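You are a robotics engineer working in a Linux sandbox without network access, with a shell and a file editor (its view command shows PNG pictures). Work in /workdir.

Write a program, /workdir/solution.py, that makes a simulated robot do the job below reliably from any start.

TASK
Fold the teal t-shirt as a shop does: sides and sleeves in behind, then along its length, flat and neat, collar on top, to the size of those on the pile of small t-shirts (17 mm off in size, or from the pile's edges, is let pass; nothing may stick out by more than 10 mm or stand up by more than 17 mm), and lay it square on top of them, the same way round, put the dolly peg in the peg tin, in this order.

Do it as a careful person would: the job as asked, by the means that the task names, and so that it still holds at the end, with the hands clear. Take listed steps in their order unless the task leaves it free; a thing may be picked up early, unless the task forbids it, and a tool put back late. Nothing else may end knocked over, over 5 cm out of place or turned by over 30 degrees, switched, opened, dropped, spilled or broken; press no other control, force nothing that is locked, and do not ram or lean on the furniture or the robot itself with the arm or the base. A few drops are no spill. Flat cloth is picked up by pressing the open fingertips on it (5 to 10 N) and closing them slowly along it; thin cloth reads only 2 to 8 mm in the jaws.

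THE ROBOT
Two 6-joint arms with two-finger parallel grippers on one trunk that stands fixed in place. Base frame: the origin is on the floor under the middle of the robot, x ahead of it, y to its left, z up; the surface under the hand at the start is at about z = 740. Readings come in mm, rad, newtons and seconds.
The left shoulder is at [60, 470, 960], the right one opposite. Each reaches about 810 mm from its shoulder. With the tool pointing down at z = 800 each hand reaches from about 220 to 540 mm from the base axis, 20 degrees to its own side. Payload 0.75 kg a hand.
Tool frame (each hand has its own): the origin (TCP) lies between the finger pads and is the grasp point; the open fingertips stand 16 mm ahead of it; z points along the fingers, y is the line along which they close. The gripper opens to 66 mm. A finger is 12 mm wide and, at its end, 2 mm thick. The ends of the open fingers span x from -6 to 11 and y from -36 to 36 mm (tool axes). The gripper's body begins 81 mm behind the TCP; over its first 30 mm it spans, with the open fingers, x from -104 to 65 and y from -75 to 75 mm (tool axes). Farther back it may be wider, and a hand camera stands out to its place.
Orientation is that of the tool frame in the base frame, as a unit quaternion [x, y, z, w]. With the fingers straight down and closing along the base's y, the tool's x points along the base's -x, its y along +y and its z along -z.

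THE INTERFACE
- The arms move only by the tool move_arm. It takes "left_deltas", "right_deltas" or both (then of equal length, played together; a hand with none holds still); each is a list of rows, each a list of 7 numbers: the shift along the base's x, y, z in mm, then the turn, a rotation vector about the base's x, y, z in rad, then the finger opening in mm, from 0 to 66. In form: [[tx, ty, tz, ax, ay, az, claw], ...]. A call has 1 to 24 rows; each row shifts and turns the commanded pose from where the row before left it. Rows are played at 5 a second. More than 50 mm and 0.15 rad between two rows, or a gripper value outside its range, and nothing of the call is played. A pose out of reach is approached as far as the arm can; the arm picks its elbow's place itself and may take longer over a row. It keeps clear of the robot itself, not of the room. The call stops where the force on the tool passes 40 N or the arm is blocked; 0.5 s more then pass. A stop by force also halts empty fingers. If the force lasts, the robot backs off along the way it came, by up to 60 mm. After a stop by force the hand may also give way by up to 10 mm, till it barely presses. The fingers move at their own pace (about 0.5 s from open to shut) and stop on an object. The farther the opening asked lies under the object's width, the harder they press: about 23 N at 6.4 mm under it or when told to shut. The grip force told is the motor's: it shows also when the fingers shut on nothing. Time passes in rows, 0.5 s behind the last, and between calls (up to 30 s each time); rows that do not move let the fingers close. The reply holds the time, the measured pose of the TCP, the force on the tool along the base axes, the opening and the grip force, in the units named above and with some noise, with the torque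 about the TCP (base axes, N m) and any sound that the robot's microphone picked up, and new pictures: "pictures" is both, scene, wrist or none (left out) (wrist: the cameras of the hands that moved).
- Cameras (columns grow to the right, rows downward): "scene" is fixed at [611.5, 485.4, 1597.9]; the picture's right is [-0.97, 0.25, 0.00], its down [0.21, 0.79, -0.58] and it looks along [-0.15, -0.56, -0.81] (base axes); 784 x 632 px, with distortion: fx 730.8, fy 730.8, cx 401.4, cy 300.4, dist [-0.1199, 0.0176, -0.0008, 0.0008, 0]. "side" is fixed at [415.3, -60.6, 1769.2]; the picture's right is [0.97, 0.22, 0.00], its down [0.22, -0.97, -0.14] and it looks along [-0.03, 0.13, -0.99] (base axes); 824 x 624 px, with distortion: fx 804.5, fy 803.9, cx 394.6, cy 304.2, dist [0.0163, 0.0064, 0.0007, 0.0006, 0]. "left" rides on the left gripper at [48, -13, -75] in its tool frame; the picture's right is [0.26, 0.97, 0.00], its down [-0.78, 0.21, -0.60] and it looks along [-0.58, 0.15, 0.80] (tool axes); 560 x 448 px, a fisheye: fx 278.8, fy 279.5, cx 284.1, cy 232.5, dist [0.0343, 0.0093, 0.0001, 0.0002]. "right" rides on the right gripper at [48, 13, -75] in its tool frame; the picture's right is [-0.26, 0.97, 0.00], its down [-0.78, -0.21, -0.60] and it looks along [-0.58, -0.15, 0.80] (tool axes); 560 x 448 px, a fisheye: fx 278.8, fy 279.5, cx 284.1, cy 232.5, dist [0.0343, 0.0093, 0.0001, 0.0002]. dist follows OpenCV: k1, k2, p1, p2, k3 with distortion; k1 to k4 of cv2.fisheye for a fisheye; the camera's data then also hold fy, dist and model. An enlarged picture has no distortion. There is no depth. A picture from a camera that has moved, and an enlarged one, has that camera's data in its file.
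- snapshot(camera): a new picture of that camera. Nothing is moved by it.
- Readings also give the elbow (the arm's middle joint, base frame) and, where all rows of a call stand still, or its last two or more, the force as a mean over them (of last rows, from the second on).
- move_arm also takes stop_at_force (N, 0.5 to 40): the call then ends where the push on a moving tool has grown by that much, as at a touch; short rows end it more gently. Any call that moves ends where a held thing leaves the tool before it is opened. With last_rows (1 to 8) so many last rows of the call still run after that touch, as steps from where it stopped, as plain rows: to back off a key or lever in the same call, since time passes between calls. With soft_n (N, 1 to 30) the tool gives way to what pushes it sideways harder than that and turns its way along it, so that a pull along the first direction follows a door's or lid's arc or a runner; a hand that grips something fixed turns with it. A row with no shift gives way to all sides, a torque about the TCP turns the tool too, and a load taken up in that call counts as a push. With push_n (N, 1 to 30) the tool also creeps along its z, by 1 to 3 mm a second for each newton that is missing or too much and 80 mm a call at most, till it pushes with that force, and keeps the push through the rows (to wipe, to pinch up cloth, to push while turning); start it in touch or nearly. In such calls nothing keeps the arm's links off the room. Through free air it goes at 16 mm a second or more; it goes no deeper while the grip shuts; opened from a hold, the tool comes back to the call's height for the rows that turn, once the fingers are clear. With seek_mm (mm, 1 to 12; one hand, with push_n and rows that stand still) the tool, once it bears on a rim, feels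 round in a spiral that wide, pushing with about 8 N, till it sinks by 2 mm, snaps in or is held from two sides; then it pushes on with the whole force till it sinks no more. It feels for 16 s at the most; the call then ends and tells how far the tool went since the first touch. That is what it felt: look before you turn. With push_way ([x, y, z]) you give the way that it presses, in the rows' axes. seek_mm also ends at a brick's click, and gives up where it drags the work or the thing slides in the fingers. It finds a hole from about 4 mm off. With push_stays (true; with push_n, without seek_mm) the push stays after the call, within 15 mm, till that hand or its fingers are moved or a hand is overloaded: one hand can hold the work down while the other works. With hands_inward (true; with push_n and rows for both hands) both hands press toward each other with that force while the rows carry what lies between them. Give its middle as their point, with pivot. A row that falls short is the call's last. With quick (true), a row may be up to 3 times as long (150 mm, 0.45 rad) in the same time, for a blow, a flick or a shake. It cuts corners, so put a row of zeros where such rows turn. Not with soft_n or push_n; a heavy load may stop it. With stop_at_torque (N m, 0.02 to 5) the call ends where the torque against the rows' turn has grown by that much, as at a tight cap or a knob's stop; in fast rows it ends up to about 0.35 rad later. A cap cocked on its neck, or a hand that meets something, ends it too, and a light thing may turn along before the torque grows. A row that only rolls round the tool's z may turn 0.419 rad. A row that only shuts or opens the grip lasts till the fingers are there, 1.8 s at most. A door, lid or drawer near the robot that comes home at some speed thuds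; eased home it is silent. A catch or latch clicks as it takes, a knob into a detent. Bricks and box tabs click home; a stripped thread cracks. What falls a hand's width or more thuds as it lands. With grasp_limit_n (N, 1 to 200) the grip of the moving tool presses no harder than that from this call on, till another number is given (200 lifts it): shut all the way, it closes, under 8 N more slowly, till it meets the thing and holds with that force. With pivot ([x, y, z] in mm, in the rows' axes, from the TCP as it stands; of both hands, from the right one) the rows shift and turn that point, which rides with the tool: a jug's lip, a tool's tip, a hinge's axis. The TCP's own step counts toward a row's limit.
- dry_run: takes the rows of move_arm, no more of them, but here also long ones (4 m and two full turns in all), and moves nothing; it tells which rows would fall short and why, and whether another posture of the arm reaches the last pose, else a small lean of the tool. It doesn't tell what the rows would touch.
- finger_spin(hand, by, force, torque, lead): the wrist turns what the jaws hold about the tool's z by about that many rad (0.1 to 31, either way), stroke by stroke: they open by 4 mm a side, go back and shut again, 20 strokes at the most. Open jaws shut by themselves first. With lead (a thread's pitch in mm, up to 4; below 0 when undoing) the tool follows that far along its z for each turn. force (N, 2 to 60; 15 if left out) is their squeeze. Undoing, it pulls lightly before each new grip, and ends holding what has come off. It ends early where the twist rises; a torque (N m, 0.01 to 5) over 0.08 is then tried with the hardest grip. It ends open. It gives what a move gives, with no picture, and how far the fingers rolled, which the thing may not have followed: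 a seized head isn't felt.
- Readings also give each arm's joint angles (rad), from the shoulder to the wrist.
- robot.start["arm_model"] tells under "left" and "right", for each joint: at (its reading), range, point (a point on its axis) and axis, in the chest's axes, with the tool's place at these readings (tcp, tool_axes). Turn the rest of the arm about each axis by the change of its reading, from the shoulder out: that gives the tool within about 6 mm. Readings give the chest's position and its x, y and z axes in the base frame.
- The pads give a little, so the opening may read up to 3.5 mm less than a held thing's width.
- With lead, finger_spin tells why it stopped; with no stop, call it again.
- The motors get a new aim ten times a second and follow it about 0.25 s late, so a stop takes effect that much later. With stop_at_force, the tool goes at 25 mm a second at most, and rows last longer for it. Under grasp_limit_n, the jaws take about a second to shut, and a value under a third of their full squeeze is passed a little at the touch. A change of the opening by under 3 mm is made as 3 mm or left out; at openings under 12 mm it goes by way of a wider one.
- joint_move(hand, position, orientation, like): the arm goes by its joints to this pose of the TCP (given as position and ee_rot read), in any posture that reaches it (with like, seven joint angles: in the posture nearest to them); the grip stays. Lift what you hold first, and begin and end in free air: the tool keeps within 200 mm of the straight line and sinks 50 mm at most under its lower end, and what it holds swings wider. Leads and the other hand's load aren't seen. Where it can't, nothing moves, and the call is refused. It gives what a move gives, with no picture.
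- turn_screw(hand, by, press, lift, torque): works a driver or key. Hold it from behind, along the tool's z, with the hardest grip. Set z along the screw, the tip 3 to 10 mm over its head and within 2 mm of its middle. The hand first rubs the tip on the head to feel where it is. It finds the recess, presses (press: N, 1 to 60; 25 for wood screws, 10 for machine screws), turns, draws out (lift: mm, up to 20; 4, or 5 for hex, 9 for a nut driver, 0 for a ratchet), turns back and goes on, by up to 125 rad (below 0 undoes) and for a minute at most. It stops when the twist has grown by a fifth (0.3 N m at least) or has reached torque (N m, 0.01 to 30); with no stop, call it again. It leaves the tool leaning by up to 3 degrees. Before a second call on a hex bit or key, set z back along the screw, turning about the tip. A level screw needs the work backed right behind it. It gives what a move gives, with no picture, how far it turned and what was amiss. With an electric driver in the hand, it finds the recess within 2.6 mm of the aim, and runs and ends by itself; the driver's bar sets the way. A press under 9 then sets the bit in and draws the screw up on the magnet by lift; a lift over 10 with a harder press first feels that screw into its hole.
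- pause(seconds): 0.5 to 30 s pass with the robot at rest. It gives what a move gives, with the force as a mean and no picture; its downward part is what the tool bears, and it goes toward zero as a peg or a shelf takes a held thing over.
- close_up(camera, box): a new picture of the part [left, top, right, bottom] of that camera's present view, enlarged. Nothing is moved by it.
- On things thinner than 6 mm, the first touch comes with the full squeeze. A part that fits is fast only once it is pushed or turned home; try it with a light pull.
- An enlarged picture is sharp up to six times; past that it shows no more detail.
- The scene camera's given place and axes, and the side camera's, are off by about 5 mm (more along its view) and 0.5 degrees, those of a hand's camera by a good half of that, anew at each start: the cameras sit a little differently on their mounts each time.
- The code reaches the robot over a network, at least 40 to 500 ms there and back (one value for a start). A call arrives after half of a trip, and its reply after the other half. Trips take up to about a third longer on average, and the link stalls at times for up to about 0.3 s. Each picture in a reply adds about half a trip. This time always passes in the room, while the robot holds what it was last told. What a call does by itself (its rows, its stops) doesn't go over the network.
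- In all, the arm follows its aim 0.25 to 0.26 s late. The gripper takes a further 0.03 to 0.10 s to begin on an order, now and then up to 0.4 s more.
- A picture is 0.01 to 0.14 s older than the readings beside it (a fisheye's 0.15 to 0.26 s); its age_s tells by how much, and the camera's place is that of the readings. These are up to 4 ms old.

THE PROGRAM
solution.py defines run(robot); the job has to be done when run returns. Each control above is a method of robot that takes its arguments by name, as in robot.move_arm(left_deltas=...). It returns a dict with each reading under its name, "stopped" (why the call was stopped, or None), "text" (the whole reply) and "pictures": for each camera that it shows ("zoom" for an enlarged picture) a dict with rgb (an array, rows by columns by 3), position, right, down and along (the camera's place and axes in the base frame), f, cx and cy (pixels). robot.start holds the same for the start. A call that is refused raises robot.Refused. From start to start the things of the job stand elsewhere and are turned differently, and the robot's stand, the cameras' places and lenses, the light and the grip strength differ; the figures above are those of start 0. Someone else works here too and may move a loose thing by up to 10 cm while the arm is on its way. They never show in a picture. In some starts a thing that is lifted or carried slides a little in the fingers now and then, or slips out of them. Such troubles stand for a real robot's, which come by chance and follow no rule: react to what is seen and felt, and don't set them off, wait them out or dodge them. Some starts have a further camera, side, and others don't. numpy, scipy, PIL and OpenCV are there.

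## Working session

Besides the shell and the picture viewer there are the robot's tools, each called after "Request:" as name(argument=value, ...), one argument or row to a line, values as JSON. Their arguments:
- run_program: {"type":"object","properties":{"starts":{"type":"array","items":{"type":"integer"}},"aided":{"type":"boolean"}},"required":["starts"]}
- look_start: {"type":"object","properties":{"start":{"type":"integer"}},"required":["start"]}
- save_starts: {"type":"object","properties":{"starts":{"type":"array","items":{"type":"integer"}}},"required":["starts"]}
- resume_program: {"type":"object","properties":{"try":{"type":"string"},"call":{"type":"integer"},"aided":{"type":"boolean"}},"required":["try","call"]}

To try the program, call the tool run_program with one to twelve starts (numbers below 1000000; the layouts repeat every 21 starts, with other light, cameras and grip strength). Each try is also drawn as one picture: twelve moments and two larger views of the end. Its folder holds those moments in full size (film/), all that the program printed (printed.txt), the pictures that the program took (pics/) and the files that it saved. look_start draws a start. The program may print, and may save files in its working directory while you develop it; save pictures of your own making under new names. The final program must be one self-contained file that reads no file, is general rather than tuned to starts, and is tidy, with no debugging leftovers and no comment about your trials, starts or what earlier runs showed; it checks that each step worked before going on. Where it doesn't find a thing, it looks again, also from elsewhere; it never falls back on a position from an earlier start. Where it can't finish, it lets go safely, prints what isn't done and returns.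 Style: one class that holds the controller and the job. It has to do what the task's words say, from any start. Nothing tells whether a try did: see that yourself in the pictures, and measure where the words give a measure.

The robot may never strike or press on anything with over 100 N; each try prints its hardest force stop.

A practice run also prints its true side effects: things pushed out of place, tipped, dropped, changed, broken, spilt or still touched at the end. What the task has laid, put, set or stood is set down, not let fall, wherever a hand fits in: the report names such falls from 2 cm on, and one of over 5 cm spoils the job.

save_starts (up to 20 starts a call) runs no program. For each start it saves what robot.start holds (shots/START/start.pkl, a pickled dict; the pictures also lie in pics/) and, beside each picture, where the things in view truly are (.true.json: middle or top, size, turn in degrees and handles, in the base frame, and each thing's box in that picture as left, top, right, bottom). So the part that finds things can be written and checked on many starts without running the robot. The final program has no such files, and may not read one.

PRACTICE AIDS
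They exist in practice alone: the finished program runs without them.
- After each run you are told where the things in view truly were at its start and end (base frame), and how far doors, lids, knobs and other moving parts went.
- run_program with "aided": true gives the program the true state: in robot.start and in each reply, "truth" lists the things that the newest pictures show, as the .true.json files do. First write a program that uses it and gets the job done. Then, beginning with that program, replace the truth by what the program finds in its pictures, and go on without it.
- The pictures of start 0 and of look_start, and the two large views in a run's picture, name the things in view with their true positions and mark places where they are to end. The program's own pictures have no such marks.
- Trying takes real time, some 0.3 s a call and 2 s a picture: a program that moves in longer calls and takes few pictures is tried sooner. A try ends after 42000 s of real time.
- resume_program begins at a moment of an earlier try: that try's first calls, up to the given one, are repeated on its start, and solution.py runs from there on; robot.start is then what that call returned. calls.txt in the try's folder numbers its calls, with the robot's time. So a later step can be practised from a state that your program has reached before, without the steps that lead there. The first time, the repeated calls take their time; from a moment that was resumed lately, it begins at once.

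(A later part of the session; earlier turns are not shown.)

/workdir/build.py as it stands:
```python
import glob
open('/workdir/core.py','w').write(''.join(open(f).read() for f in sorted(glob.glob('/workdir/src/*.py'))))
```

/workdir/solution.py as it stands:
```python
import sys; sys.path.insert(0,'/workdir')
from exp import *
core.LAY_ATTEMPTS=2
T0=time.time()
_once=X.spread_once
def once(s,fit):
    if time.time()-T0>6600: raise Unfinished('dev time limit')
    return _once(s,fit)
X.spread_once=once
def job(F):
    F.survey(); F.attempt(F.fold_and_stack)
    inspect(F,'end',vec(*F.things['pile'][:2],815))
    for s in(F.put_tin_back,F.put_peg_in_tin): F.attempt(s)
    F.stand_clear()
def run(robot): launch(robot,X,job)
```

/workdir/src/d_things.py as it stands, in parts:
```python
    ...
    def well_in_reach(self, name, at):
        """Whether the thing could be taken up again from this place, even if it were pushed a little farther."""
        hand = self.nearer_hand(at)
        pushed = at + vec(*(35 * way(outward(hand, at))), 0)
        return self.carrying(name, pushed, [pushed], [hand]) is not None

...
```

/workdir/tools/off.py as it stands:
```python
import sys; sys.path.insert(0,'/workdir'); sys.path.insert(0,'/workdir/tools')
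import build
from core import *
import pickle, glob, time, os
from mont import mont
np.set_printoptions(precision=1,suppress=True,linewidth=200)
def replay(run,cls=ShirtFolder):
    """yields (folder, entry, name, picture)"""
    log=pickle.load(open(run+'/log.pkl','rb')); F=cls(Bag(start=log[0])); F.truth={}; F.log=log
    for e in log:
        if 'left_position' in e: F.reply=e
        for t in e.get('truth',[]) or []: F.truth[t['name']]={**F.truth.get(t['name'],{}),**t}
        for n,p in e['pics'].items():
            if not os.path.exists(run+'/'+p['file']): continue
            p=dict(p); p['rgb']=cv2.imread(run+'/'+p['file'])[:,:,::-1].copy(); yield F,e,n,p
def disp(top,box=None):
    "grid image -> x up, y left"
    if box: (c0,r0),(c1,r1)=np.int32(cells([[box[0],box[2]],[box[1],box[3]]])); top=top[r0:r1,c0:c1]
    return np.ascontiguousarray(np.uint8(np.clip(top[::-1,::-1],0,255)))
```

```bash
cd /workdir; cat src/e_cloth.py
```

```text
    # ---- Handling cloth

    def look_at_shirt(self, height=4.0):
        """Map the shirt's outline at a height over the table, from more places where some of it is hidden."""
        views = []
        for pose in (ACROSS, OVER, WIDE):
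            views += self.look_from({hand: self.own(hand, pose) for hand in HANDS})
            if pose is ACROSS:
                views += [self.view(name) for name in self.robot.start["pictures"] if name not in HANDS]
            cloth = cloth_map(views, TABLE + height)
            if cloth and (cloth.hidden < 0.015 or pose is WIDE):
                flat = height > 4 or cloth.area > HEAP_AREA
                self.cloth = cloth_map(views, TABLE + height, carve=3) if flat else cloth
                return self.cloth
        raise Unfinished("the teal t-shirt is not in sight")

    def bite(self, point, out, **how):
        """Where and how to pinch: a point of the outline and the bearing out of the cloth there."""
        return Bag(**{**dict(point=point, out=way(out), closing=out, depth=14, opening=36, thickness=10, base=0), **how})

    def edge_bite(self, at, toward, within=(-np.inf, np.inf), **how):
        """A bite at the outline's farthest point toward an angle of a frame, within a stretch of the frame's x."""
        local = unplace(self.cloth.outline, at)
        reach = local @ way(toward) - 50 * abs(local[:, 0] - np.clip(local[:, 0], *within))
        near = norm(local - local[reach.argmax()]) < 25
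        return self.bite(self.cloth.outline[near & (reach > reach.max() - 2)].mean(0), at[2] + toward, **how)

    def pinch_poses(self, bites):
        """The poses for bites, or None if one is out of reach or too near the pile."""
        likes, tips = {}, {}
        for hand, bite in bites.items():
            if not bite.base and (abs(unplace(bite.point, self.things["pile"])) < PILE_SIZE / 2 + 15).all():
                return None
            home = outward(hand, bite.point)
            likes[hand] = home + wrap(bite.closing + np.pi / 2 - home, np.pi), 0.1
            tips[hand] = vec(*(bite.point - bite.depth * bite.out), self.arms[hand].floor + bite.base)
        poses = poses_at(tips, likes)
        for pose in (poses or {}).values():
            pose[:2] += 3 * way(pose[3])
        return poses

    def edge_shift(self, view, bite):
        """How far the cloth's edge about a bite lies from the map's in a close view."""
        patch, z = bite.point + GRID[:56, :56] - GRID[28, 28], TABLE + 0.6 * bite.thickness
        seen = from_above(view, view.free & (view.masks.teal | ~view.masks.dark), z, patch) > 0.99
        seen &= norm(patch - bite.point) < 50
        cloth = from_above(view, view.masks.teal, z, patch)[seen]
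        shifts = [vec(*shift) for shift in product(np.arange(-16, 17, 2), repeat=2)]
        return min(shifts, key=lambda s: abs(sample(self.cloth.mask, patch[seen] - s) - cloth).sum() + 0.25 * s @ s)

    def pinch(self, bites):
        """Press the open fingertips on the cloth and close them. Returns whether every hand holds cloth.

        Each bite then tells where the cloth lay that is now at the jaws (held), and that in the map (mapped).
        """
        poses = self.pinch_poses(bites)
        if poses is None or not self.travel({h: pose + raised(34 + bites[h].thickness) for h, pose in poses.items()}, 36):
            return False
        shifts = {hand: self.edge_shift(self.view(hand), bite) if bite.depth else vec(0, 0) for hand, bite in bites.items()}
        for hand, pose in poses.items():
            pose[:2] += shifts[hand]
        self.move({h: [(pose + raised(12 + bites[h].thickness), bites[h].opening), pose - raised(4)]
                   for h, pose in poses.items()}, step=15)
        for _ in range(4):
            deeper = {}
            for hand in poses:
                reach = norm(self.tip(hand)[:2] - SHOULDER[hand][:2])
                push = self.reply[hand + "_wrist_force"][2] - 2000 / reach
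                if push < 4.0 and self.arms[hand].pose[2] > TABLE + bites[hand].base - 22:
                    deeper[hand] = [self.arms[hand].pose - raised((8.5 - push) * reach ** 2 / 400e3)]
            if not deeper or not self.move(deeper):
                break
        for hand, bite in bites.items():
            bite.held = self.tip(hand)[:2] - 0.28 * bite.opening * bite.out
            bite.mapped = bite.held - shifts[hand]
        self.move({hand: [(None, 0)] for hand in poses})
        for hand, bite in bites.items():
            arm = self.arms[hand]
            arm.pinched = arm.pose[3:5].copy()
            if bite.thickness <= 10:
                arm.floor = np.clip(self.tip(hand)[2], TABLE - 2, min(TABLE + 8, arm.floor + 3))
        return self.holds(poses)

    def holds(self, hands):
        return all(self.arms[hand].grip == 0 and self.gap(hand) > 0.8 for hand in hands)

    def lead(self, tracks, spin=0.0, step=45.0):
        """Lead held cloth along tracks (x, y, height over the table), turning the hands by spin on the way.

        Points out of reach are drawn in. Returns whether the cloth is still held at the end.
        """
        hands = list(tracks)
        last = np.array([self.arms[hand].pose for hand in hands])
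        points = [last[:, :3]]
        for stop in zip(*tracks.values()):
            goal = np.array([point + vec(0, 0, self.arms[hand].floor) for hand, point in zip(hands, stop)])
            points += list(np.linspace(points[-1], goal, int(norm(goal - points[-1]).max() / (2 * step)) + 2)[1:])
        stops = []
        for tips in points[1:]:
            for hand in hands:
                self.arms[hand].pinched[0] += spin / (len(points) - 1)
            likes = {hand: (self.arms[hand].pinched + pose[3:5]) / 2 for hand, pose in zip(hands, last)}
            for _ in range(40):
                poses = poses_at(dict(zip(hands, tips)), likes)
                if poses:
                    break
                tips = tips + [vec(*way(outward(hand, tip)), 0) * (-4 if tip[0] > 285 else 4) for hand, tip in zip(hands, tips)]
            else:
                return False
            last = np.array([poses[hand] for hand in hands])
            stops.append(last)
        for _ in range(3):
            arrived = self.move(dict(zip(hands, zip(*stops))), step)
            if arrived or not self.holds(hands):
                return arrived and self.holds(hands)
            passed = np.argmin([norm(stop[0, :3] - self.tip(hands[0])) for stop in stops])
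            stops = stops[min(passed + 1, len(stops) - 1):]
        return False

    def release(self, strokes, opening=26):
        """Open, and stroke each hand's pinch flat on the way out."""
        plan = {}
        for hand, stroke in strokes.items():
            pose = self.arms[hand].pose
            out = next((option.pose for share in np.linspace(1, 0.2, 5)
                        for option in pose_options(hand, pose[:3] + share * vec(*stroke, 0), *pose[3:5])), pose)
            plan[hand] = [(None, opening), out, out + raised(50)]
        self.move(plan, step=22)

    def pull_taut(self):
        """Draw the hands apart till the cloth holds them back. Returns half the span at which it is just taut."""
        left, right = (self.arms[hand].pose[:3] - vec(0, 0, self.arms[hand].floor) for hand in HANDS)
        half = norm(left - right) / 2
        slack = min(2 * half - norm(self.tip("left") - self.tip("right")), 4)
        while half < 225:
            half += 12
            if not self.lead({hand: [(left + right) / 2 + SIDE[hand] * half * unit(left - right)] for hand in HANDS}):
                break
            apart = norm(self.tip("left") - self.tip("right"))
            if 2 * half - apart > slack + 10:
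                return (apart + slack) / 2
        return half

    def put_down(self):
        """After a slip or a miss, lay down on the bench what the hands still hold, and let go."""
        holding = [hand for hand in HANDS if self.holds([hand])]
        height = max([self.tip(hand)[2] - TABLE for hand in holding], default=0)
        if height > 150:
            for hand in set(HANDS) - set(holding):
                self.move({hand: [self.arms[hand].pose + raised(30), self.own(hand, REST)]})
            half = norm(self.tip("left") - self.tip("right")) / 2 - 10 if len(holding) == 2 else 0
            self.lead({hand: [place(vec(x, SIDE[hand] * half, z), self.bench) for x, z in ((300, HANG), (40, 60), (40, 14))]
                       for hand in holding})
        elif height > 35:
            self.lead({hand: [vec(*self.tip(hand)[:2], 25)] for hand in holding})
        shut = [hand for hand in HANDS if self.arms[hand].grip == 0]
        if shut:
            self.release({hand: vec(0, 0) for hand in shut})

    # ---- Spreading the shirt

    def lay(self, bites, away):
        """Take the shirt by two points, let it hang, pull it taut, and lay it out on the bench, toward the robot or away."""
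        if not self.pinch(bites):
            return False
        end, travel = (self.bench + vec(410, 0, np.pi), 390) if away else (self.bench, 440)
        left, right = bites["left"].held, bites["right"].held
        spin, half = wrap(np.pi / 2 - bearing(left - right)), max(norm(left - right) / 2 - 6, 85)
        middles = np.linspace(vec(*(left + right) / 2, 50), place(vec(0.65 * travel, 0, HANG), end), 6)
        spans = half * way(np.linspace(np.pi / 2 - spin, np.pi / 2, 6))
        if not self.lead({hand: middles + SIDE[hand] * np.c_[spans, np.zeros(6)] for hand in HANDS}, spin):
            return False

        def abreast(*stops):
            return {hand: [place(vec(x, 0, z), end) + vec(0, SIDE[hand] * half, 0) for x, z in stops] for hand in HANDS}

        half = self.pull_taut() + 2
        far = next((x for x in np.arange(travel, 0, -8) if poses_at(
            {hand: track[0] + vec(0, 0, TABLE + 4) for hand, track in abreast((x, HANG - 25)).items()},
            {hand: (0, 1.3) for hand in HANDS})), 0)
        if not (self.holds(HANDS) and self.lead(abreast((far - 25, HANG), (far, HANG - 35), (far - 15, 375), (45, 45)))):
            return False
        half -= 4
        if not self.lead(abreast((18, LOW)), step=20):
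            return False
        self.last_held = np.array([self.tip(hand)[:2] for hand in HANDS])
        self.release({hand: -25 * way(end[2]) for hand in HANDS})
        return True

    def drag(self, hand, bite, goal):
        """Pull the shirt over the table by one point."""
        if not (self.pinch({hand: bite}) and self.lead({hand: [vec(*bite.held, 22), vec(*goal, 22), vec(*goal, 10)]})):
            return False
        self.release({hand: vec(0, 0)})
        return True

    def corner_bites(self, pair):
        """Bites at two corners for the left and the right hand; across the tips of a heap."""
        bites = {hand: self.bite(corner.point, bearing(corner.out)) for hand, corner in zip(HANDS, pair)}
        for bite in bites.values():
            if self.cloth.area < HEAP_AREA:
                bite.depth, bite.opening, bite.closing, bite.thickness = 19, 50, bite.closing + np.pi / 2, 20
        return bites

    def holds_to_try(self, fit):
        """Corners for the left and the right hand, and whether to lay the shirt away from the robot by them; best first.

        A heap is taken by its tips. An open shirt is taken by its hem, or by a side where it has to be turned first.
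        """
        heap, face_up = self.cloth.area < HEAP_AREA, len(self.cloth.duck) > DUCK_CELLS

        def rank(edge):
            if heap:
                return -edge.length - 60 * sum(end.sharp for end in edge.ends)
            return edge.doubt + 30 * sum(norm(self.last_held - end.point).min() < 70 for end in edge.ends)

        found = [(edge.ends, edge.doubt < 2.3 and not heap) for edge in sorted(edges(self.cloth), key=rank) if edge.length > 170]
        known = fit.overlap > 0.775
        if known:
            ring = [self.edge_bite(fit.at, *corner) for corner in RING]
            found = [((ring[i], ring[j]), i + j == 5) for i, j in ((2, 3), (1, 2), (3, 4), (0, 2), (3, 5))] + found
            found[1:5] = sorted(found[1:5], key=lambda side: not self.pinch_poses(self.corner_bites(left_first(side[0]))))
        for ends, hem in found:
            askew = abs(wrap(bearing(ends[0].point - ends[1].point) - np.pi / 2))
            if not hem:
                yield left_first(ends), heap or (askew < np.pi / 2) == face_up
            elif abs(askew - np.pi * face_up) < 1.85:
                yield ends[::-1] if face_up else ends, False
            elif not known:
                yield left_first(ends), False

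    def spread_once(self, fit):
        """One step toward the shirt lying open: lay it out by two corners, or pull one nearer that its hand does not reach."""
        cloth = self.cloth
        for pair, away in self.holds_to_try(fit):
            bites = self.corner_bites(pair)
            if self.pinch_poses(bites):
                return self.lay(bites, away)
            reaching = {hand: [h for h in HANDS if self.pinch_poses({h: bite})] for hand, bite in bites.items()}
            for hand, bite in bites.items():
                toward = SHOULDER[hand][:2] - bite.point
                goal = np.maximum(bite.point + unit(toward) * max(norm(toward) - 665, 50), (self.bench[0] + 50, -np.inf))
                hidden = fit.overlap > 0.775 and sample(cloth.depth, goal[None])[0] > 30
                if all(reaching.values()) and hand not in reaching[hand] and not hidden:
                    return self.drag(reaching[hand][0], bite, goal)
        hand, point = min(product(HANDS, cloth.outline), key=lambda choice: norm(choice[1] - SHOULDER[choice[0]][:2]))
        bite = self.bite(point, bearing(point - cloth.centre), depth=22, opening=54)
        return self.drag(hand, bite, point + place(vec(150, 0), self.bench) - cloth.centre)

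    def fetch(self):
        """Lift the shirt from on or beside the pile, and lay it down on the bench."""
        on_pile = depth_in(draw(place(FOLDED, self.things["pile"])))
        top = cloth_map(self.cloth.views, PILE_TOP + 10) or self.cloth
        room, base = np.minimum(top.depth, on_pile), PILE_TOP - TABLE
        if room.max() < 30:
            room, base = np.minimum(self.cloth.depth, -on_pile - 30), 0
        spots = GRID[room > min(room.max() - 3, 34)]
        point = spots[norm(spots - SHOULDER["right"][:2]).argmin()]
        bite = self.bite(point, outward("right", point) + np.pi / 2, depth=0, opening=54, thickness=25, base=base)
        if self.pinch({"right": bite}):
            self.lead({"right": [vec(*point, HANG), vec(*place(vec(200, 0), self.bench), HANG)]})
        self.put_down()

    def spread(self):
        """Get the shirt to lie flat on the bench, face down, its hem toward the robot. Returns its frame."""
        lays = 0
        for _ in range(20):
            cloth = self.look_at_shirt()
            if cloth.mask[draw(place(FOLDED * 1.25, self.things["pile"]))].any() and cloth.area < HEAP_AREA * 1.5:
                self.fetch()
                continue
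            fit = best_lie(cloth)
            if norm(fit.at[:2] - self.bench[:2]) < 60 and abs(fit.at[2]) < 0.2 and len(cloth.duck) <= DUCK_CELLS:
                flat = fit.overlap > max(0.905 - 0.03 * lays, 0.8) and fit.high[0] - fit.low[0] > 392
                if flat and sleeve_area(cloth, fit.at) > 4000 - 1500 * lays:
                    return fit.at
                lays += fit.overlap > 0.8
            if not self.spread_once(fit):
                self.put_down()
        raise Unfinished("the t-shirt could not be spread out")
```

```bash
cd /workdir; cat src/f_fold.py; cat exp.py dev.py
```

```text
    # ---- Folding

    def fold_over(self, bites):
        """Fold the cloth over: lead each bite in an arch to where its shift ends, and stroke it flat at its landing height."""
        tracks = {}
        for hand, bite in bites.items():
            rise = 0.4 * norm(bite.shift)
            tracks[hand] = [vec(*(bite.held + bite.shift * (1 - np.cos(a)) / 2), rise * np.sin(a) + bite.landing * min(a / 1.5, 1))
                            for a in np.linspace(0, np.pi - np.arcsin(min(24 / rise, 0.8)), 7)[1:]]
        if not self.lead(tracks, step=30):
            return False
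        self.release({hand: 30 * unit(bite.shift) for hand, bite in bites.items()}, 40)
        return True

    def fold_side(self, at, hand, edge, landing):
        """Fold the side and the sleeve at this hand over the back, so that the fold comes to lie on the line edge.

        The other hand takes the hem's corner; where it does not reach, this hand folds one after the other.
        """
        side, other, line = SIDE[hand], HANDS[hand == "left"], self.cloth.outline
        index = norm(line - self.edge_bite(at, side * 1.9, (-50, 60)).point).argmin() - int(side * 10 / CELL)
        for within in ((280, 292), (310, 345)):
            sleeve = self.edge_bite(at, side * 1.7, within, crease=SLEEVE_CREASE, landing=LOW + landing)
            if side * unplace(sleeve.point, at)[1] > HALF_WIDTH + 29:
                break
        corner = self.bite(line[index % len(line)], at[2] + side * 1.7, crease=CORNER_CREASE, landing=LOW + 4)
        together = {hand: sleeve, other: corner}
        for bites in [together] if self.pinch_poses(together) else [{hand: corner}, {hand: sleeve}]:
            if not self.pinch(bites):
                return False
            for bite in bites.values():
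                x, y = unplace(bite.mapped, at)
                bite.shift = 2 * (edge(x) + side * bite.crease - y) * way(at[2] + np.pi / 2)
            if not self.fold_over(bites):
                return False
        return True

    def right_edge(self, at):
        """The line for the second side's fold: along the first, with the collar midway between them."""
        left = side_edge(self.cloth, at, 1, 30, 380)
        at_collar = (left(380) - HALF_FOLDED + neck(self.cloth, at)) / 2 - HALF_FOLDED
        return np.poly1d(np.polyfit((30, 380), (left(30) - 2 * HALF_FOLDED + 6, at_collar), 1))

    def fold_hem(self, strip):
        """Fold the hem up toward the collar, so that the length is that of the shirts on the pile."""
        bites = {hand: self.edge_bite(strip.at, SIDE[hand] * 2.36, (-50, 60), depth=17, opening=44, thickness=18, landing=LOW + 16)
                 for hand in HANDS}
        if not self.pinch(bites):
            return False
        held = {hand: unplace(bite.mapped, strip.at) for hand, bite in bites.items()}
        crease, aside = strip.high[0] - FOLDED_LENGTH - CROSS_CREASE, (held["left"] + held["right"])[1] / 2 - 3
        for hand, bite in bites.items():
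            bite.shift = place(vec(2 * (crease - held[hand][0]), 3 * SIDE[hand] - aside), vec(0, 0, strip.at[2]))
        return self.fold_over(bites)

    def slide(self, at, goal):
        """Pull the folded shirt over the table to a place, by the corners of its fold."""
        bites = {hand: self.edge_bite(at, SIDE[hand] * 2.36, depth=15, opening=42, thickness=22) for hand in HANDS}
        if not self.pinch(bites):
            return False
        ends = {hand: place(unplace(self.tip(hand)[:2], at), goal) for hand in HANDS}
        if not self.lead({hand: [vec(*self.tip(hand)[:2], 12), vec(*ends[hand], 12)] for hand in HANDS}, goal[2] - at[2], 30):
            return False
        self.release({hand: vec(0, 0) for hand in HANDS})
        return True

    def checked(self, done, shape, at):
        """After a step, how the shirt lies against the shape that it should have now."""
        if not done:
            self.put_down()
        return lie(self.look_at_shirt(14 if shape is FOLDED else 9), shape, at)

    def fold(self, at):
        """Fold the spread shirt and bring it near. Returns how it lies then, or None if a fold went wrong."""
        for hand, shape, landing in (("left", HALF_DONE, 6), ("right", STRIP, 14)):
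            edge = np.poly1d([HALF_FOLDED + 6]) if hand == "left" else self.right_edge(at)
            for _ in range(3):
                fit = self.checked(self.fold_side(at, hand, edge, landing), shape, at)
                if max(fit.low[1] * SIDE[hand], fit.high[1] * SIDE[hand]) < 190:
                    break
            if fit.overlap < 0.75 or (shape is STRIP and fit.high[1] - fit.low[1] > 224):
                return None
            at = fit.at
        for _ in range(3):
            strip = squared(self.cloth, at, 200, 380)
            fit = self.checked(self.fold_hem(strip), FOLDED, vec(*place(vec(strip.high[0] - 110, 0), strip.at), strip.at[2]))
            if fit.high[0] - fit.low[0] < 370:
                break
        near = vec(PICK_DISTANCE, self.bench[1] - 20, 0)
        for _ in range(4):
            if fit.overlap < 0.65:
                return None
            if norm(fit.at[:2] - near[:2]) < 35:
                return squared(self.cloth, fit.at, -85, 65)
            done = self.slide(fit.at, near)
            fit = self.checked(done, FOLDED, near if done else fit.at)
        return None

    # ---- Stacking

    def over_pile(self):
        """A view of the pile from straight above, or from as near to that as the arm reaches."""
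        pile = self.things["pile"]
        heading = outward("right", pile)
        for back, height in product(range(0, 300, 20), (390, 350, 310)):
            pose = make_pose((*(pile[:2] - back * way(heading)), PILE_TOP + height), heading, np.arctan(back / height) + 0.17, CAMERA_DOWN)
            pose[:3] -= tool_frame(pose)[1] @ RIGHT_CAMERA
            if reachable("right", pose, 0.5):
                return self.look_from({"right": pose})[0]
        raise Unfinished("the pile is out of reach")

    def look_at_pile(self):
        """The pile's place, its x toward the collars: the end with the darker neckline."""
        at = self.locate("pile", "right")
        view, z = self.over_pile(), PILE_TOP - 9
        depth = depth_in(ndimage.binary_fill_holes(largest(from_above(view, view.masks.pile, z) > 0.5)))
        shade = from_above(view, view.masks.val, z)
        fits = [settle(depth, border(FOLDED), vec(*at[:2], wrap(at[2] + half))) for half in (0, np.pi)]
        self.things["pile"] = max(fits, key=lambda at: np.mean(
            sample(shade, place(NECKLINE - vec(18, 0), at)) - sample(shade, place(NECKLINE, at))))
        return self.things["pile"]

    def scoop(self, edge, slant):
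        """Slide the right hand's lower finger under the folded shirt, from its corner along the edge, and grip all layers."""
        arm = self.arms["right"]

        def at(x, y, z, opening=62):
            return opened(edge_pose(edge, (x, y, arm.floor + z), 0.82 + 0.13 * opening / 62, -slant), opening)

        if not self.travel({"right": at(-92, -15, 25)}, 62):
            return False
        self.move({"right": [at(-92, -15, -4)]}, step=12)
        arm.floor = np.clip(arm.floor + self.tip("right")[2] - at(0, 0, 0)[2], TABLE - 2, TABLE + 10)
        if self.move({"right": [at(-92, -15, 3), at(-92, 6, 1.5), at(0, SCOOP - 8, 2)]}, step=14):
            self.move({"right": [(at(0, SCOOP - 8 * gap / 62, 2.5, gap), gap) for gap in (46, 32, 18, 0, 0)]}, step=15)
        return self.holds(["right"])

    @staticmethod
    def way_onto(goal):
        """The poses that lay the hanging shirt on a place, with the fingers as little aslant as their reach allows."""
        best = None
        for slant in (0, 0.2, 0.35, 0.5):
            wanted = [edge_pose(goal, (x, y, PILE_TOP + z), *angles, slant) for x, y, z, *angles in SWEEP + LAY_BACK]
            poses = [in_reach(pose, 30) for pose in wanted]
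            cost = 1.5 * slant + (abs(np.subtract(poses, wanted)) @ make_pose((0.05, 0.05, 0), tilt=1)).max()
            if best is None or cost < best.cost:
                best = Bag(cost=cost, slant=slant, sweep=poses[:len(SWEEP)], back=poses[len(SWEEP):])
            if best.cost < 1.5 * (slant + 0.15):
                break
        return best

    def stack(self, folded, pile):
        """Take the folded shirt by its right side, let it hang, and lay it on the pile, turned front up."""
        edge = vec(*place(vec(folded.high[0] - SCOOP_FROM_COLLAR, -folded.width / 2), folded.at), folded.at[2])
        goal = vec(*place(vec((folded.high[0] - folded.low[0]) / 2 + 5 - SCOOP_FROM_COLLAR, 0), pile), pile[2])
        path = self.way_onto(goal)
        if not self.scoop(edge, path.slant):
            return False
        floor, (x, y, z, *angles) = self.arms["right"].floor, APPROACH
        lift = [in_reach(edge_pose(edge, (0, y, floor + z), tilt, -path.slant * tilt / 0.82, path.slant * (1 - tilt / 0.82)), 3000, 0.6)
                for y, z, tilt in LIFT]
        approach = [in_reach(edge_pose(goal, (x, y, PILE_TOP + z), *angles, path.slant), 200)]
        for poses, step in ((lift, 35), (approach, 48), (path.sweep, 35), (path.back, 25)):
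            if not (self.move({"right": poses}, step) and self.holds(["right"])):
                return False
        end = opened(path.back[-1], 28)
        out = [in_reach(end + make_pose(place(shift, vec(0, 0, pile[2]))), 30, 0.3)
               for shift in ((-8, SCOOP + 16, 12), (-8, SCOOP + 22, 90))]
        self.move({"right": [(end, 36), *out]}, step=22)
        return True

    def look_on_pile(self):
        """How the shirt lies on the pile, in the pile's frame; None if it is not face up on it, or the pile has been moved."""
        pile, view = self.things["pile"], self.over_pile()
        cloth = cloth_map([view], PILE_TOP + 14)
        fit = cloth and lie(cloth, FOLDED, pile)
        beside = draw(place(FOLDED * 2, pile)) & ~draw(place(FOLDED * 1.2, pile))
        moved = (from_above(view, view.masks.pile, PILE_TOP - 9)[beside] > 0.5).sum() * CELL ** 2 > 1500
        if moved or not fit or fit.overlap < 0.6 or len(cloth.duck) < 10 * DUCK_CELLS:
            return None
        local = unplace(cloth.outline, pile)
        return Bag(corners=corner_offsets(cloth, fit.at, pile), overlap=fit.overlap, size=fit.high - fit.low,
                   over=np.r_[-local.min(0), local.max(0)] - np.tile(PILE_SIZE, 2) / 2)

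    def touch(self, track, heading):
        """Lead the right hand's fingertips along a track (x, y, height, opening) over the pile's top."""
        tips = place(np.array(track)[:, :3] + vec(0, 0, PILE_TOP), self.things["pile"])
        option = next(pose_options("right", tips[norm(tips - SHOULDER["right"]).argmax()], heading, 0.1), None)
        stops = [(make_pose(tip, *option.pose[3:5]), point[3]) for tip, point in zip(tips, track)] if option else []
        if stops and self.travel({"right": stops[0][0]}, stops[0][1]):
            self.move({"right": stops[1:]}, step=16)

    def stretch(self, lying):
        """Draw out the wrinkle that hanging leaves across the shirt: press the fingers on either side of it and open them."""
        middle = lying.corners.mean(0)
        self.touch([(*(middle + point), z, opening) for point in STRETCHES
                    for z, opening in ((58, 40), (6, 40), (6, 53), (6, 66), (6, 66), (52, 66))], self.things["pile"][2] - np.pi / 2)

    def square_up(self):
        """Stroke the shirt's corners to those of the pile. Returns how it lies then."""
        lying = self.look_on_pile()
        for _ in range(6):
            stroke = lying and smoothing_stroke(lying.corners)
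            if not stroke:
                break
            start, end = stroke
            self.touch([(*start, 53, 24), (*start, 3, 24), (*end, 3, 24), (*end, 60, 24)], outward("right", self.things["pile"]))
            lying = self.look_on_pile()
        return lying

    def made_neat(self):
        """Stretch, square and pat the shirt on the pile. Returns whether its shape, size and edges are then the pile's."""
        lying = self.look_on_pile()
        for _ in range(2):
            if lying:
                self.stretch(lying)
            if not (lying and self.square_up()):
                return False
            self.touch([(*point, z, 36) for point in PATS for z in (47, 1, 47)], self.things["pile"][2] - np.pi / 2)
            lying = self.look_on_pile()
            if lying and lying.overlap > 0.87 and -16 < lying.over.min() and lying.over.max() < 10 and abs(lying.size - PILE_SIZE).max() < 15:
                return True
        return False

    # ---- The job

    def choose_bench(self):
        """The place for the hem: best within reach of both hands, with the shirt on the table and clear of the pile."""
        places = np.array(list(product(np.arange(280.0, 600, 4), np.arange(-200, 201, 4), [0])))
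        room = np.minimum(self.room - 10, -depth_in(draw(place(FOLDED, self.things["pile"]))) - 35)
        lack = np.maximum(-sample(room, place_all(border(SHIRT), places)).min(1), 0)
        reach = np.max([norm(places[:, :2] + vec(300, 0) - SHOULDER[hand][:2]) for hand in HANDS], axis=0)
        self.bench = places[(reach + 10 * lack).argmin()]

    def fold_and_stack(self):
        """Fold the shirt and lay it on the pile; begin anew where it slips or comes out untidy."""
        self.choose_bench()
        for name in ("tin", "peg"):
            self.clear_away(name)
        laid = 0
        for _ in range(7):
            folded = self.fold(self.spread())
            if folded is None:
                continue
            if not self.stack(folded, self.look_at_pile()):
                self.put_down()
                continue
            if self.made_neat():
                return
            laid += 1
            if laid == LAY_ATTEMPTS:
                raise Unfinished("the t-shirt is on the pile, but not as neatly as asked")
        raise Unfinished("the t-shirt is not folded and on the pile")

    def stand_clear(self):
        """Lay down what the hands still hold, and take them out of the way."""
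        self.put_down()
        self.travel({hand: self.own(hand, REST) for hand in HANDS}, 66)

    def attempt(self, step):
        """Do a step, or say why it is not done. Returns whether it is done."""
        try:
            step()
        except (Unfinished, self.robot.Refused) as trouble:
            print(f"Not done ({step.__name__.replace('_', ' ')}): {trouble}")
            with suppress(self.robot.Refused):
                for hand in HANDS:
                    self.take_stock(hand, [self.arms[hand].pose])
                self.stand_clear()
            return False
        return True

    def run(self):
        if self.attempt(self.survey):
            for step in (self.fold_and_stack, self.put_tin_back, self.put_peg_in_tin, self.stand_clear):
                self.attempt(step)


def run(robot):
    ShirtFolder(robot).run()
"""helpers for experiments"""
from dev import *
RUN=int((re.search(r"runs/(\d+)",os.getcwd()) or [0,0])[1])
_lie,_squared=core.lie,core.squared
_best=core.best_lie
def best_lie(c):
    f=_best(c); return lie(c,SHIRT,None,f)
core.best_lie=best_lie
def lie(c,shape,at,f=None):
    if shape is SHIRT and f is None: return _lie(c,shape,at)
    f=f or _lie(c,shape,at); say('FIT',f.at[:2],round(np.degrees(f.at[2]),1),f'{f.overlap:.3f}',f.low,f.high,'size',f.high-f.low,*(('sleeve',sleeve_area(c,f.at)) if shape is SHIRT else ()))
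    if shape is HALF_DONE or shape is STRIP:
        try: say('   SIDES',*[side_edge(c,f.at,s,30,380)(vec(30,380)) for s in((1,-1) if shape is STRIP else (1,))],'in old frame',*[side_edge(c,at,s,30,380)(vec(30,380)) for s in((1,-1) if shape is STRIP else (1,))])
        except Exception: pass
    return f
def squared(c,at,a,b):
    f=_squared(c,at,a,b); say('SQ',f.at[:2],round(np.degrees(f.at[2]),1),f.low,f.high,'size',f.high-f.low,f'width {f.width:.1f}'); return f
core.lie,core.squared=lie,squared
class X(ShirtFolder):
    def look_at_shirt(s,*a):
        c=super().look_at_shirt(*a); shirt(s,traceback.extract_stack()[-2].name); return c
    def look_on_pile(s):
        r=super().look_on_pile(); s.k=getattr(s,'k',0)+1
        say('LYING',*((r.corners.round().astype(int).tolist(),'over',r.over,'size',r.size,f'{r.overlap:.3f}') if r else ()))
        report(s,f'on{s.k}',vec(*s.things['pile'][:2],815),s.top); return r
    def over_pile(s): s.top=super().over_pile(); return s.top
    def touch(s,track,*a):
        if len(track)==4: say('NUDGE',vec(*track[1][:2]),vec(*track[2][:2])-track[1][:2])
        super().touch(track,*a)
    def stack(s,f,pile):
        s.frame=f.at; report(s,'folded',vec(*f.at[:2],755)); s.k=0; s.stacking=0
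        ok=super().stack(f,pile); s.stacking=None; say('STACK',ok,s.arms['right'].pose[3:]); return ok
    stacking=None
    def holds(s,hands):
        if s.stacking is not None:
            s.stacking+=1
            if s.stacking==2: zoom(s,'hang',s.tip('right')-vec(0,0,90),180)
            if s.stacking==4: zoom(s,'swept',vec(*s.things['pile'][:2],865),170)
        return super().holds(hands)
    def made_neat(s):
        ok=super().made_neat(); say('TIDY',ok); return ok
    def look_at_pile(s):
        p=super().look_at_pile(); say('PILE',p[:2],round(np.degrees(wrap(p[2])),1),slabs(s)); return p
    def lay(s,b,away):
        say('LAYBY',[c.point for c in b.values()],away); return super().lay(b,away)
    def drag(s,h,b,g):
        say('DRAG',h,b.point,g); return super().drag(h,b,g)
def slabs(F): return [(t['centre'][:2],round(wrap(t['yaw']+90,360))) for n in('orange','grey','yellow') for t in [F.spy.truth.get(f'folded {n} t-shirt')] if t]
def relaunch(robot,cls,job,run,n):
    log=pickle.load(open('/workdir/runs/'+run+'/log.pkl','rb')); e=next(x for x in log[::-1] if x['n']<=n)
    spy=Spy(robot); spy.n=n; last=next(x for x in log[::-1] if x['n']<=n and 'left_position' in x)
    first=pickle.load(open(f"/workdir/shots/0/start.pkl",'rb'))
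    cams=[c for c in ('scene','side') if any(c in x['pics'] for x in log)]
    spy.start={**first,**last,'left_joint angles':first['left_joint angles'],'right_joint angles':first['right_joint angles'],'pictures':dict.fromkeys(cams)}
    spy.log=[x for x in log if x['n']<=n]
    F=cls(spy); spy.F=F; F.spy=spy; F.errors=e['errors']; F.arms={h:Bag(**vars(a)) for h,a in e['arms'].items()}
    for a in F.arms.values(): a.pose=np.r_[a.pose,0][:7]
    F.things,F.homes=dict(e.get('things',{})),dict(e.get('homes',{}))
    F.room=pickle.load(open('/workdir/layouts.pkl','rb'))[int(run.split('start')[1])%21].room; F.choose_bench()
    try: job(F)
    except Exception: say(traceback.format_exc()); print(traceback.format_exc()[-300:])
    finally: spy.save()
def zoom(F,tag,point,size=170,cam='scene'):
    if getattr(F,'dry',0): return
    if not hasattr(F,'fixed'): F.fixed={}
    if cam not in F.fixed: F.fixed[cam]=F.view(cam)
    v=F.fixed[cam]; u=project(v,vec(*point)); r=size*v.focal[0]/norm(vec(*point)-v.position)
    box=[max(0,u[0]-r),max(0,u[1]-r),min(v.rgb.shape[1],u[0]+r),min(v.rgb.shape[0],u[1]+r)]
    if box[2]-box[0]<r or box[3]-box[1]<r: return
    p=F.spy.r.close_up(camera=cam,box=[int(b) for b in box])['pictures']['zoom']['rgb']; F.spy.n+=1; cv2.imwrite(f'z{F.spy.n:03d}_{tag}.jpg',p[:,:,::-1])
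def eye(F,tag,hand):
    p=F.spy.r.snapshot(camera=hand)['pictures'][hand]['rgb']; F.spy.n+=1; cv2.imwrite(f'z{F.spy.n:03d}_{tag}.jpg',p[:,:,::-1])
def mid(F,dz=0): return (F.tip('left')+F.tip('right'))/2+vec(0,0,dz)
def inspect(F,tag,point,hand='right',size=150):
    """enlarged views from above and from two sides"""
    if getattr(F,'dry',0): return
    point=vec(*point); o=outward(hand,point)
    for aside,tilt,d in((1.3,1.0,230),(-1.3,1.0,230)):
        for a,t in sorted(product(aside*np.linspace(1,0,6),tilt+np.linspace(-.3,.6,7)),key=lambda c:abs(c[0]-aside)+2*abs(c[1]-tilt)):
            p=make_pose(point+d*vec(*(-np.sin(t)*way(o+a)),np.cos(t)),o+a,t-.25)
            if reachable(hand,p,.5): break
        else: continue
        v=F.look_from({hand:p})[0]; u=project(v,point); r=size*v.focal[0]/norm(point-v.position)
        box=np.clip([u[0]-r,u[1]-r,u[0]+r,u[1]+r],0,[560,448,560,448])
        im=F.spy.r.close_up(camera=hand,box=[int(b) for b in box])['pictures']['zoom']['rgb']; F.spy.n+=1; cv2.imwrite(f'z{F.spy.n:03d}_{tag}.jpg',im[::-1,::-1,::-1])
def camera_pose(hand,at,like):
    p=make_pose((0,0,0),*like); tcp,ax=tool_frame(p); p[:3]=at-(tcp+ax@vec(48,-13*SIDE[hand],-75)); return p
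def above(F,point,hand='right'):
    o=outward(hand,point)
    for back,h,t,r in product((0,40,80,120,160),(380,340,300),(.2,.35,.5),(2.86,)):
        p=camera_pose(hand,point+vec(*(-back*way(o)),h),(o,t,r))
        if reachable(hand,p,.5): return F.look_from({hand:p})[0]
def peek(F,point,like,d,hand='right'):
    ax=tool_frame(make_pose((0,0,0),*like))[1]@vec(-.58,-.15,.8)
    for el in(.95,1.1,.8,1.25,.65):
        p=camera_pose(hand,point+d*vec(*(-np.cos(el)*unit(ax[:2])),np.sin(el)),like)
        if reachable(hand,p,.4): say('PEEK',F.spy.n); return F.look_from({hand:p})[0]
def report(F,tag,point,v=0):
    if v==0: v=above(F,point)
    if getattr(F,'dry',0) or v is None: return
    u=project(v,point); r=160*v.focal[0]/norm(point-v.position); box=np.clip([u[0]-r,u[1]-r,u[0]+r,u[1]+r],0,[560,448,560,448])
    pic=F.spy.close_up(camera='right',box=[int(b) for b in box])['pictures']['zoom']; z=F.view('right',pic)
    t,o=F.spy.truth['teal t-shirt'],F.spy.truth['folded orange t-shirt']; T=vec(*o['centre'][:2],np.radians(o['yaw']+90)) if point[2]>790 else F.frame
    g=np.stack(np.meshgrid(np.arange(150,-150,-.6),np.arange(150,-150,-.6),indexing='ij'),-1)
    im=np.uint8(from_above(z,z.rgb,point[2],place(g,T)))[:,:,::-1].copy(); cv2.rectangle(im,(250-157,250-191),(250+157,250+191),(0,0,255),1)
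    c=unplace(np.array(t['corners'])[:,:2],T); c=c[np.argsort(bearing(c))]; base=802 if point[2]>790 else 740
    for q in c: cv2.circle(im,np.int32(250-q[::-1]/.6).tolist(),4,(0,0,255),-1)
    cv2.imwrite(f'z{F.spy.n:03d}_{tag}.jpg',im)
    say('REPORT',tag,'com',unplace(t['centre'][:2],T).round(),'neck',unplace(t['neck'][:2],T).round(),c.round().astype(int).tolist(),'z',t['centre'][2]-base,t['top_z']-base,'slab',o['centre'][:2],o['yaw'])
    q=np.array(t['own_corners']); say('TIPS',np.c_[unplace(q[:,:2],T),q[:,2]-base].round().astype(int).tolist())
def touch(F,frame,z,path,opening,tilt=.6,hand='right'):
    ps=[next(pose_options(hand,place(vec(x,y,z+h),frame),frame[2],tilt)).pose for x,y,h in path]
    F.travel({hand:ps[0]},opening); F.move({hand:ps[1:]},step=22)
import sys,os,re,time,pickle,traceback; sys.path.insert(0,'/workdir')
from core import *
import core
np.set_printoptions(precision=1,suppress=True,linewidth=200)
def say(*a):
    with open('out.txt','a') as f: print(*a,file=f)
START=int(re.search(r"start(\d+)",os.getcwd()+'start0').group(1))
class Spy:
    def __init__(s,robot):
        s.r=robot; s.start=robot.start; s.Refused=robot.Refused; s.log=[]; s.n=0; s.truth={}; s.F=None; s.note(robot.start,'start',{},0)
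    def note(s,r,name,kw,dt):
        for t in r.get('truth',[]) or []: s.truth[t['name']]={**s.truth.get(t['name'],{}),**t}
        e={k:v for k,v in r.items() if k!='pictures'}; e['call']=(name,kw); e['n']=s.n; e['dt']=dt; e['pics']={}
        if s.F: e['errors']=s.F.errors; e['things']=s.F.things; e['homes']=s.F.homes; e['arms']={h:Bag(**vars(a)) for h,a in s.F.arms.items()}
        for c,p in r.get('pictures',{}).items():
            e['pics'][c]={k:v for k,v in p.items() if k!='rgb'}; e['pics'][c]['file']=f'p{s.n:03d}_{c}.jpg'
            cv2.imwrite(e['pics'][c]['file'],p['rgb'][:,:,::-1],[cv2.IMWRITE_JPEG_QUALITY,97,cv2.IMWRITE_JPEG_SAMPLING_FACTOR,cv2.IMWRITE_JPEG_SAMPLING_FACTOR_444])
        s.log.append(pickle.loads(pickle.dumps(e)))
    def save(s): pickle.dump(s.log,open('log.pkl','wb'))
    def __getattr__(s,name):
        def call(**kw):
            t=time.time(); r=getattr(s.r,name)(**kw); s.n+=1; s.note(r,name,kw,time.time()-t)
            if name=='move_arm':
                F=s.F; F.reply=r; who=[f.name for f in traceback.extract_stack() if 'core' in f.filename or 'solution' in f.filename][-3:-1]
                o=f"#{s.n} {'/'.join(who)} t={r['time_s']} real={time.time()-t:.0f}"
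                for h in HANDS:
                    if h+'_deltas' in kw: o+=f" {h[0]}:{F.tip(h).round()} t{F.arms[h].pose[4]:.1f} e={(F.tip(h)-F.arms[h].pose[:3]).round()} Fz={r[h+'_wrist_force'][2]:.0f} g={r[h+'_finger_gap']}"
                say(o)
                x=[l[:230] for l in r['text'].split('\n') if not l.startswith(('left_','right_','chest','time','left joints','right joints','stops so'))]
                if any(x): say('    !!',x)
            return r
        return call
def launch(robot,cls,job):
    spy=Spy(robot); F=cls(spy); spy.F=F; F.spy=spy
    try: job(F)
    except Exception: say(traceback.format_exc()); print(traceback.format_exc()[-300:])
    finally: spy.save()
def state(F): return {k:v for k,v in vars(F).items() if k not in('robot','spy','reply','cloth')}
def shirt(F,tag):
    t=F.spy.truth.get('teal t-shirt',{})
    say('== ',tag,f"n={F.spy.n} area={F.cloth.area:.0f} hid={F.cloth.hidden:.2f} duck={len(F.cloth.duck)}",t.get('own_corners'),t.get('neck'),t.get('centre'),t.get('top_z'))
    num=0;den=1e-12
    for v in F.cloth.views:
        w=from_above(v,v.free,TABLE+4)*sharpness(v)**2*(6 if v.name=='side' else 1); num=num+w[...,None]*from_above(v,v.rgb/F.white[v.name]*220,TABLE+4); den=den+w
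    c=Bag(**vars(F.cloth)); c.views=None; c.depth=None; c.top=np.uint8(np.clip(num/den[...,None],0,255)); c.tag=tag; c.truth=t; c.n=F.spy.n; c.bench=F.bench
    pickle.dump(c,open(f'm{F.spy.n:03d}.pkl','wb'))
```

```bash
cd /workdir; cat tools/t3.py; cat tools/dry.py; cat tools/summ.sh; ls runs | tail -30; df -h /workdir | tail -1; ls runs/045_start150 | head -50
```

```text
from off import *
L=pickle.load(open('layouts.pkl','rb')); st=pickle.load(open('shots/0/start.pkl','rb'))
ims=[]
class Z(ShirtFolder):
    def locate(s,n,h=None): return s.things[n]
    def carry(s,n,g,r=0): s.homes.setdefault(n,s.things[n]); s.things[n]=g.goal; s.log.append(f'{n} {g.hand[0]} t{g.tilt:.1f} {g.goal[:2].round()} d={norm(g.goal[:2]-SHOULDER[g.hand][:2]):.0f}'); return True
for k,l in L.items():
    F=Z(Bag(start=st)); F.things=dict(l.things); F.room=l.room; F.cloth=l.cloth; F.choose_bench(); F.log=[]; t=time.time()
    for n in('tin','peg'): F.clear_away(n)
    im=np.zeros((*GRID.shape[:2],3),np.uint8); im[l.room>0]=200; im[l.cloth.mask]=(150,150,0)
    for n,at in F.things.items(): im[draw(cv2.convexHull(np.float32(place(THINGS[n].skin,at)[:,:2]))[:,0])]=(0,100,230)
    t=time.time()-t; F.put_tin_back(); print(k,f'{t:.0f}s',F.log)
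    cv2.polylines(im,[np.int32(cells(place(SHIRT,F.bench)))],True,(255,0,0),2); cv2.polylines(im,[np.int32(cells(place(WORK_AREA,F.bench)))],True,(255,0,255),1)
    for h in HANDS: cv2.circle(im,np.int32(cells(SHOULDER[h])).tolist(),360,(0,150,0),1)
    im=cv2.resize(disp(im),(395,215),interpolation=cv2.INTER_AREA); cv2.putText(im,str(k),(3,14),0,.5,(0,0,255),1); ims.append(im)
cv2.imwrite('a.png',mont(ims,5,395))
from fake import *
import solution
L=pickle.load(open('layouts.pkl','rb')); st=pickle.load(open('shots/0/start.pkl','rb'))
def cloth_of(poly):
    m=draw(poly); return Bag(mask=m,area=m.sum()*4,centre=GRID[m].mean(0),outline=outline(m),depth=depth_in(m),duck=np.zeros((0,2)),hidden=0,views=[])
ks=[int(a) for a in sys.argv[1:]] or list(L)
os.makedirs('/tmp/fk',exist_ok=True); os.chdir('/tmp/fk'); open('out.txt','w')
class Y(solution.X):
    dry=1
    def survey(s): s.room=s.L.room; s.things=dict(s.L.things); s.cloth=s.w=s.L.cloth; s.w.depth=depth_in(s.w.mask)
    def locate(s,n,h=None): s.look_at(h or s.nearer_hand(s.things[n]),vec(*s.things[n][:2],TABLE),230); return s.things[n]
    def view(s,n,p=None): return None
    def edge_shift(s,v,b): return vec(0,0)
    def look_at_shirt(s,*a): s.look_from({h:s.own(h,ACROSS) for h in HANDS}); s.cloth=s.w; return s.w
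    def look_at_pile(s): return s.locate('pile','right')
    def look_on_pile(s):
        s.over_pile(); s.j=getattr(s,'j',0)+1
        return Bag(corners=-QUARTERS*15*(np.arange(4)==s.j-1)[:,None],over=np.zeros(4),size=PILE_SIZE,overlap=.9)
    def gap(s,h): return 12 if s.name=='peg' and s.arms[h].grip==0 else super().gap(h)
    name=None
    def carry(s,n,g,r=0):
        s.name=n; ok=super().carry(n,g,r); s.name=None; s.inn=r>0; return ok
    inn=False
    def peg_in_tin(s): return s.inn
    def pull_taut(s): return max(150,norm(s.tip('left')-s.tip('right'))/2+5)
    def rec(s,n,ok,w=None):
        s.line.append(f"{n}{'' if ok else ' FAIL'}@{s.robot.r.t:.0f}")
        if w is not None: s.w=cloth_of(w)
        return ok
    def drag(s,h,b,g): return s.rec('drag',super().drag(h,b,g),s.w.outline+(g-b.point)*.9)
    def lay(s,*a):
        s.k+=1; ok=super().lay(*a)
        return s.rec('lay',ok,place(SHIRT*vec(1,.97),s.bench+(vec(70,10,.35) if s.k==1 else vec(4,5,.02))))
    def fold_side(s,at,h,*a): return s.rec('side',super().fold_side(at,h,*a),place(HALF_DONE if h=='left' else STRIP,at))
    def fold_hem(s,f): return s.rec('hem',super().fold_hem(f),place(FOLDED*1.03+vec(320,0),f.at))
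    def slide(s,at,g): return s.rec('slide',super().slide(at,g),place(FOLDED*1.03,g))
    def stack(s,*a): 
        p=s.way_onto(vec(*place(vec(12,0),a[1]),a[1][2])); ok=super().stack(*a)
        return s.rec(f"stack slant {p.slant:.1f} {np.array(p.sweep+p.back)[:,4]} {s.arms['right'].pose[4]:.2f}",ok,place(FOLDED,a[1]))
for k in ks:
    def job(F):
        F.L=L[k]; F.line=[]; F.k=0; t=time.time(); dev.say('LAYOUT',k)
        try: solution.job(F)
        finally: print(k,f'{time.time()-t:.0f}s',' '.join(F.line),'end',round(F.robot.r.t),flush=True)
    dev.launch(Fake(st),Y,job)
for r in "$@"; do echo "$r"; grep -E '^FIT|^STACK|^TIDY|^LAYBY|^DRAG|^LYING' $r/out.txt | python -c "
import sys,re
o=[];on=False;k=0
for l in sys.stdin:
    if l.startswith('LYING'): k+=1; last=l.strip()[l.find('over'):]
    elif l.startswith('FIT'):
        if on: continue
        n=re.findall(r'-?\d+\.?\d*',l)
        o.append(f\"{n[3][1:4]}:{float(n[8]):.0f}x{float(n[9]):.0f}\"+(f's{float(n[10])/1000:.1f}' if len(n)>10 else ''))
    elif l.startswith('STACK'): on='True' in l; k=0; o.append('S'+l.split()[1][0])
    elif l.startswith('TIDY'): on=False; o.append(f'\n      TIDY {l.split()[1]} looks={k} {last}\n   ')
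    else: o.append(l[0])
print('   ',' '.join(o).rstrip())"; grep REPORT $r/out.txt | tail -1 | cut -c1-170; grep -E 'Traceback' -A12 $r/out.txt | tail -4; done
040_start123
040_start124
040_start125
041_start105
042_start126
042_start127
042_start130
042_start131
042_start133
042_start134
042_start137
042_start138
042_start139
042_start140
042_start141
042_start143
043_start134
044_start134
045_start144
045_start145
045_start146
045_start147
045_start148
045_start149
045_start150
045_start153
045_start156
045_start157
045_start160
045_start163
/dev/vda        252G  5.3G   76G   7% /
calls.txt
film
film.png
log.pkl
m073.pkl
m087.pkl
m108.pkl
m140.pkl
m158.pkl
m188.pkl
m219.pkl
m245.pkl
m272.pkl
m292.pkl
m322.pkl
m342.pkl
m356.pkl
m369.pkl
m393.pkl
m410.pkl
out.txt
p000_left.jpg
p000_right.jpg
p000_scene.jpg
p000_side.jpg
p002_scene.jpg
p003_side.jpg
p005_left.jpg
p006_right.jpg
p008_left.jpg
p009_right.jpg
p012_left.jpg
p013_right.jpg
p016_left.jpg
p018_left.jpg
p020_left.jpg
p022_right.jpg
p024_right.jpg
p026_right.jpg
p028_right.jpg
p030_right.jpg
p032_left.jpg
p039_left.jpg
p041_right.jpg
p046_right.jpg
p048_right.jpg
p050_right.jpg
p057_left.jpg
p059_right.jpg
p061_left.jpg
```

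```bash
cd /workdir; sed -i 's/pushed = at + vec(\*(35 \* way/pushed = at + vec(*(25 * way/' src/d_things.py; python build.py; rm -f a.png; python tools/t3.py
```

```text
0 9s ['tin l t0.7 [760. 300.] d=720', 'peg l t0.0 [540. 360.] d=492', 'tin l t0.5 [650. 130.] d=681']
1 12s ['tin r t0.7 [ 760. -300.] d=720', 'peg r t0.4 [ 720. -480.] d=660', 'tin r t0.7 [543. -46.] d=642']
2 13s ['tin r t0.6 [ 760. -300.] d=720', 'peg l t0.5 [700. 260.] d=674', 'tin r t0.6 [474. -37.] d=599']
3 21s ['tin l t0.8 [760. 240.] d=737', 'peg r t0.1 [ 340. -740.] d=389', 'tin l t0.8 [483. 105.] d=559']
4 11s ['tin l t0.5 [760. 300.] d=720', 'peg l t0.4 [540. 340.] d=497', 'tin l t0.5 [405. 161.] d=464']
5 10s ['tin l t0.5 [760. 300.] d=720', 'peg l t0.0 [540. 340.] d=497', 'tin l t0.5 [475. 114.] d=546']
6 9s ['tin l t0.6 [680. 340.] d=633', 'peg l t0.0 [460. 400.] d=406', 'tin l t0.4 [638. 113.] d=680']
7 10s ['tin l t0.0 [560. 400.] d=505', 'peg l t0.0 [380. 400.] d=328', 'tin l t0.0 [585. 202.] d=590']
8 11s ['tin l t0.7 [760. 280.] d=725', 'peg l t0.0 [520. 340.] d=478', 'tin l t0.7 [552. 131.] d=598']
9 29s ['tin l t0.6 [780. 280.] d=745', 'peg l t0.0 [440. 320.] d=409', 'tin l t0.6 [565.  56.] d=653']
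10 10s ['tin l t0.4 [760. 320.] d=716', 'peg l t0.0 [520. 360.] d=473', 'tin l t0.4 [545.  60.] d=635']
11 22s ['tin l t0.6 [760. 240.] d=737', 'peg l t0.0 [560. 320.] d=522', 'tin l t0.6 [490.  85.] d=577']
12 10s ['tin l t0.0 [560. 400.] d=505', 'peg l t0.0 [380. 400.] d=328', 'tin l t0.0 [579. 231.] d=571']
13 9s ['tin l t0.0 [560. 480.] d=500', 'peg r t0.3 [300.  60.] d=582', 'peg l t0.0 [380. 460.] d=320', 'tin l t0.0 [290. 257.] d=314']
14 18s ['tin l t0.6 [780. 280.] d=745', 'peg l t0.3 [480. 320.] d=446', 'tin l t0.6 [474.   8.] d=620']
15 9s ['tin l t0.2 [680. 340.] d=633', 'peg l t0.0 [460. 400.] d=406', 'tin l t0.2 [565. 150.] d=598']
16 20s ['tin r t0.8 [ 780. -360.] d=728', 'peg l t0.5 [700. 260.] d=674', 'tin r t0.8 [560.  17.] d=698']
17 10s ['tin l t0.6 [780. 280.] d=745', 'peg l t0.0 [520. 320.] d=484', 'tin l t0.6 [553.  51.] d=647']
18 10s ['tin l t0.8 [760. 300.] d=720', 'peg l t0.0 [540. 360.] d=492', 'tin l t0.5 [380.  80.] d=504', 'tin l t0.0 [429. 152.] d=488']
19 8s ['tin l t0.0 [680. 340.] d=633', 'peg l t0.0 [460. 400.] d=406', 'tin l t0.0 [503. 176.] d=531']
20 12s ['tin r t0.6 [ 760. -300.] d=720', 'peg l t0.5 [700. 280.] d=668', 'tin r t0.6 [ 595. -131.] d=633']
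```

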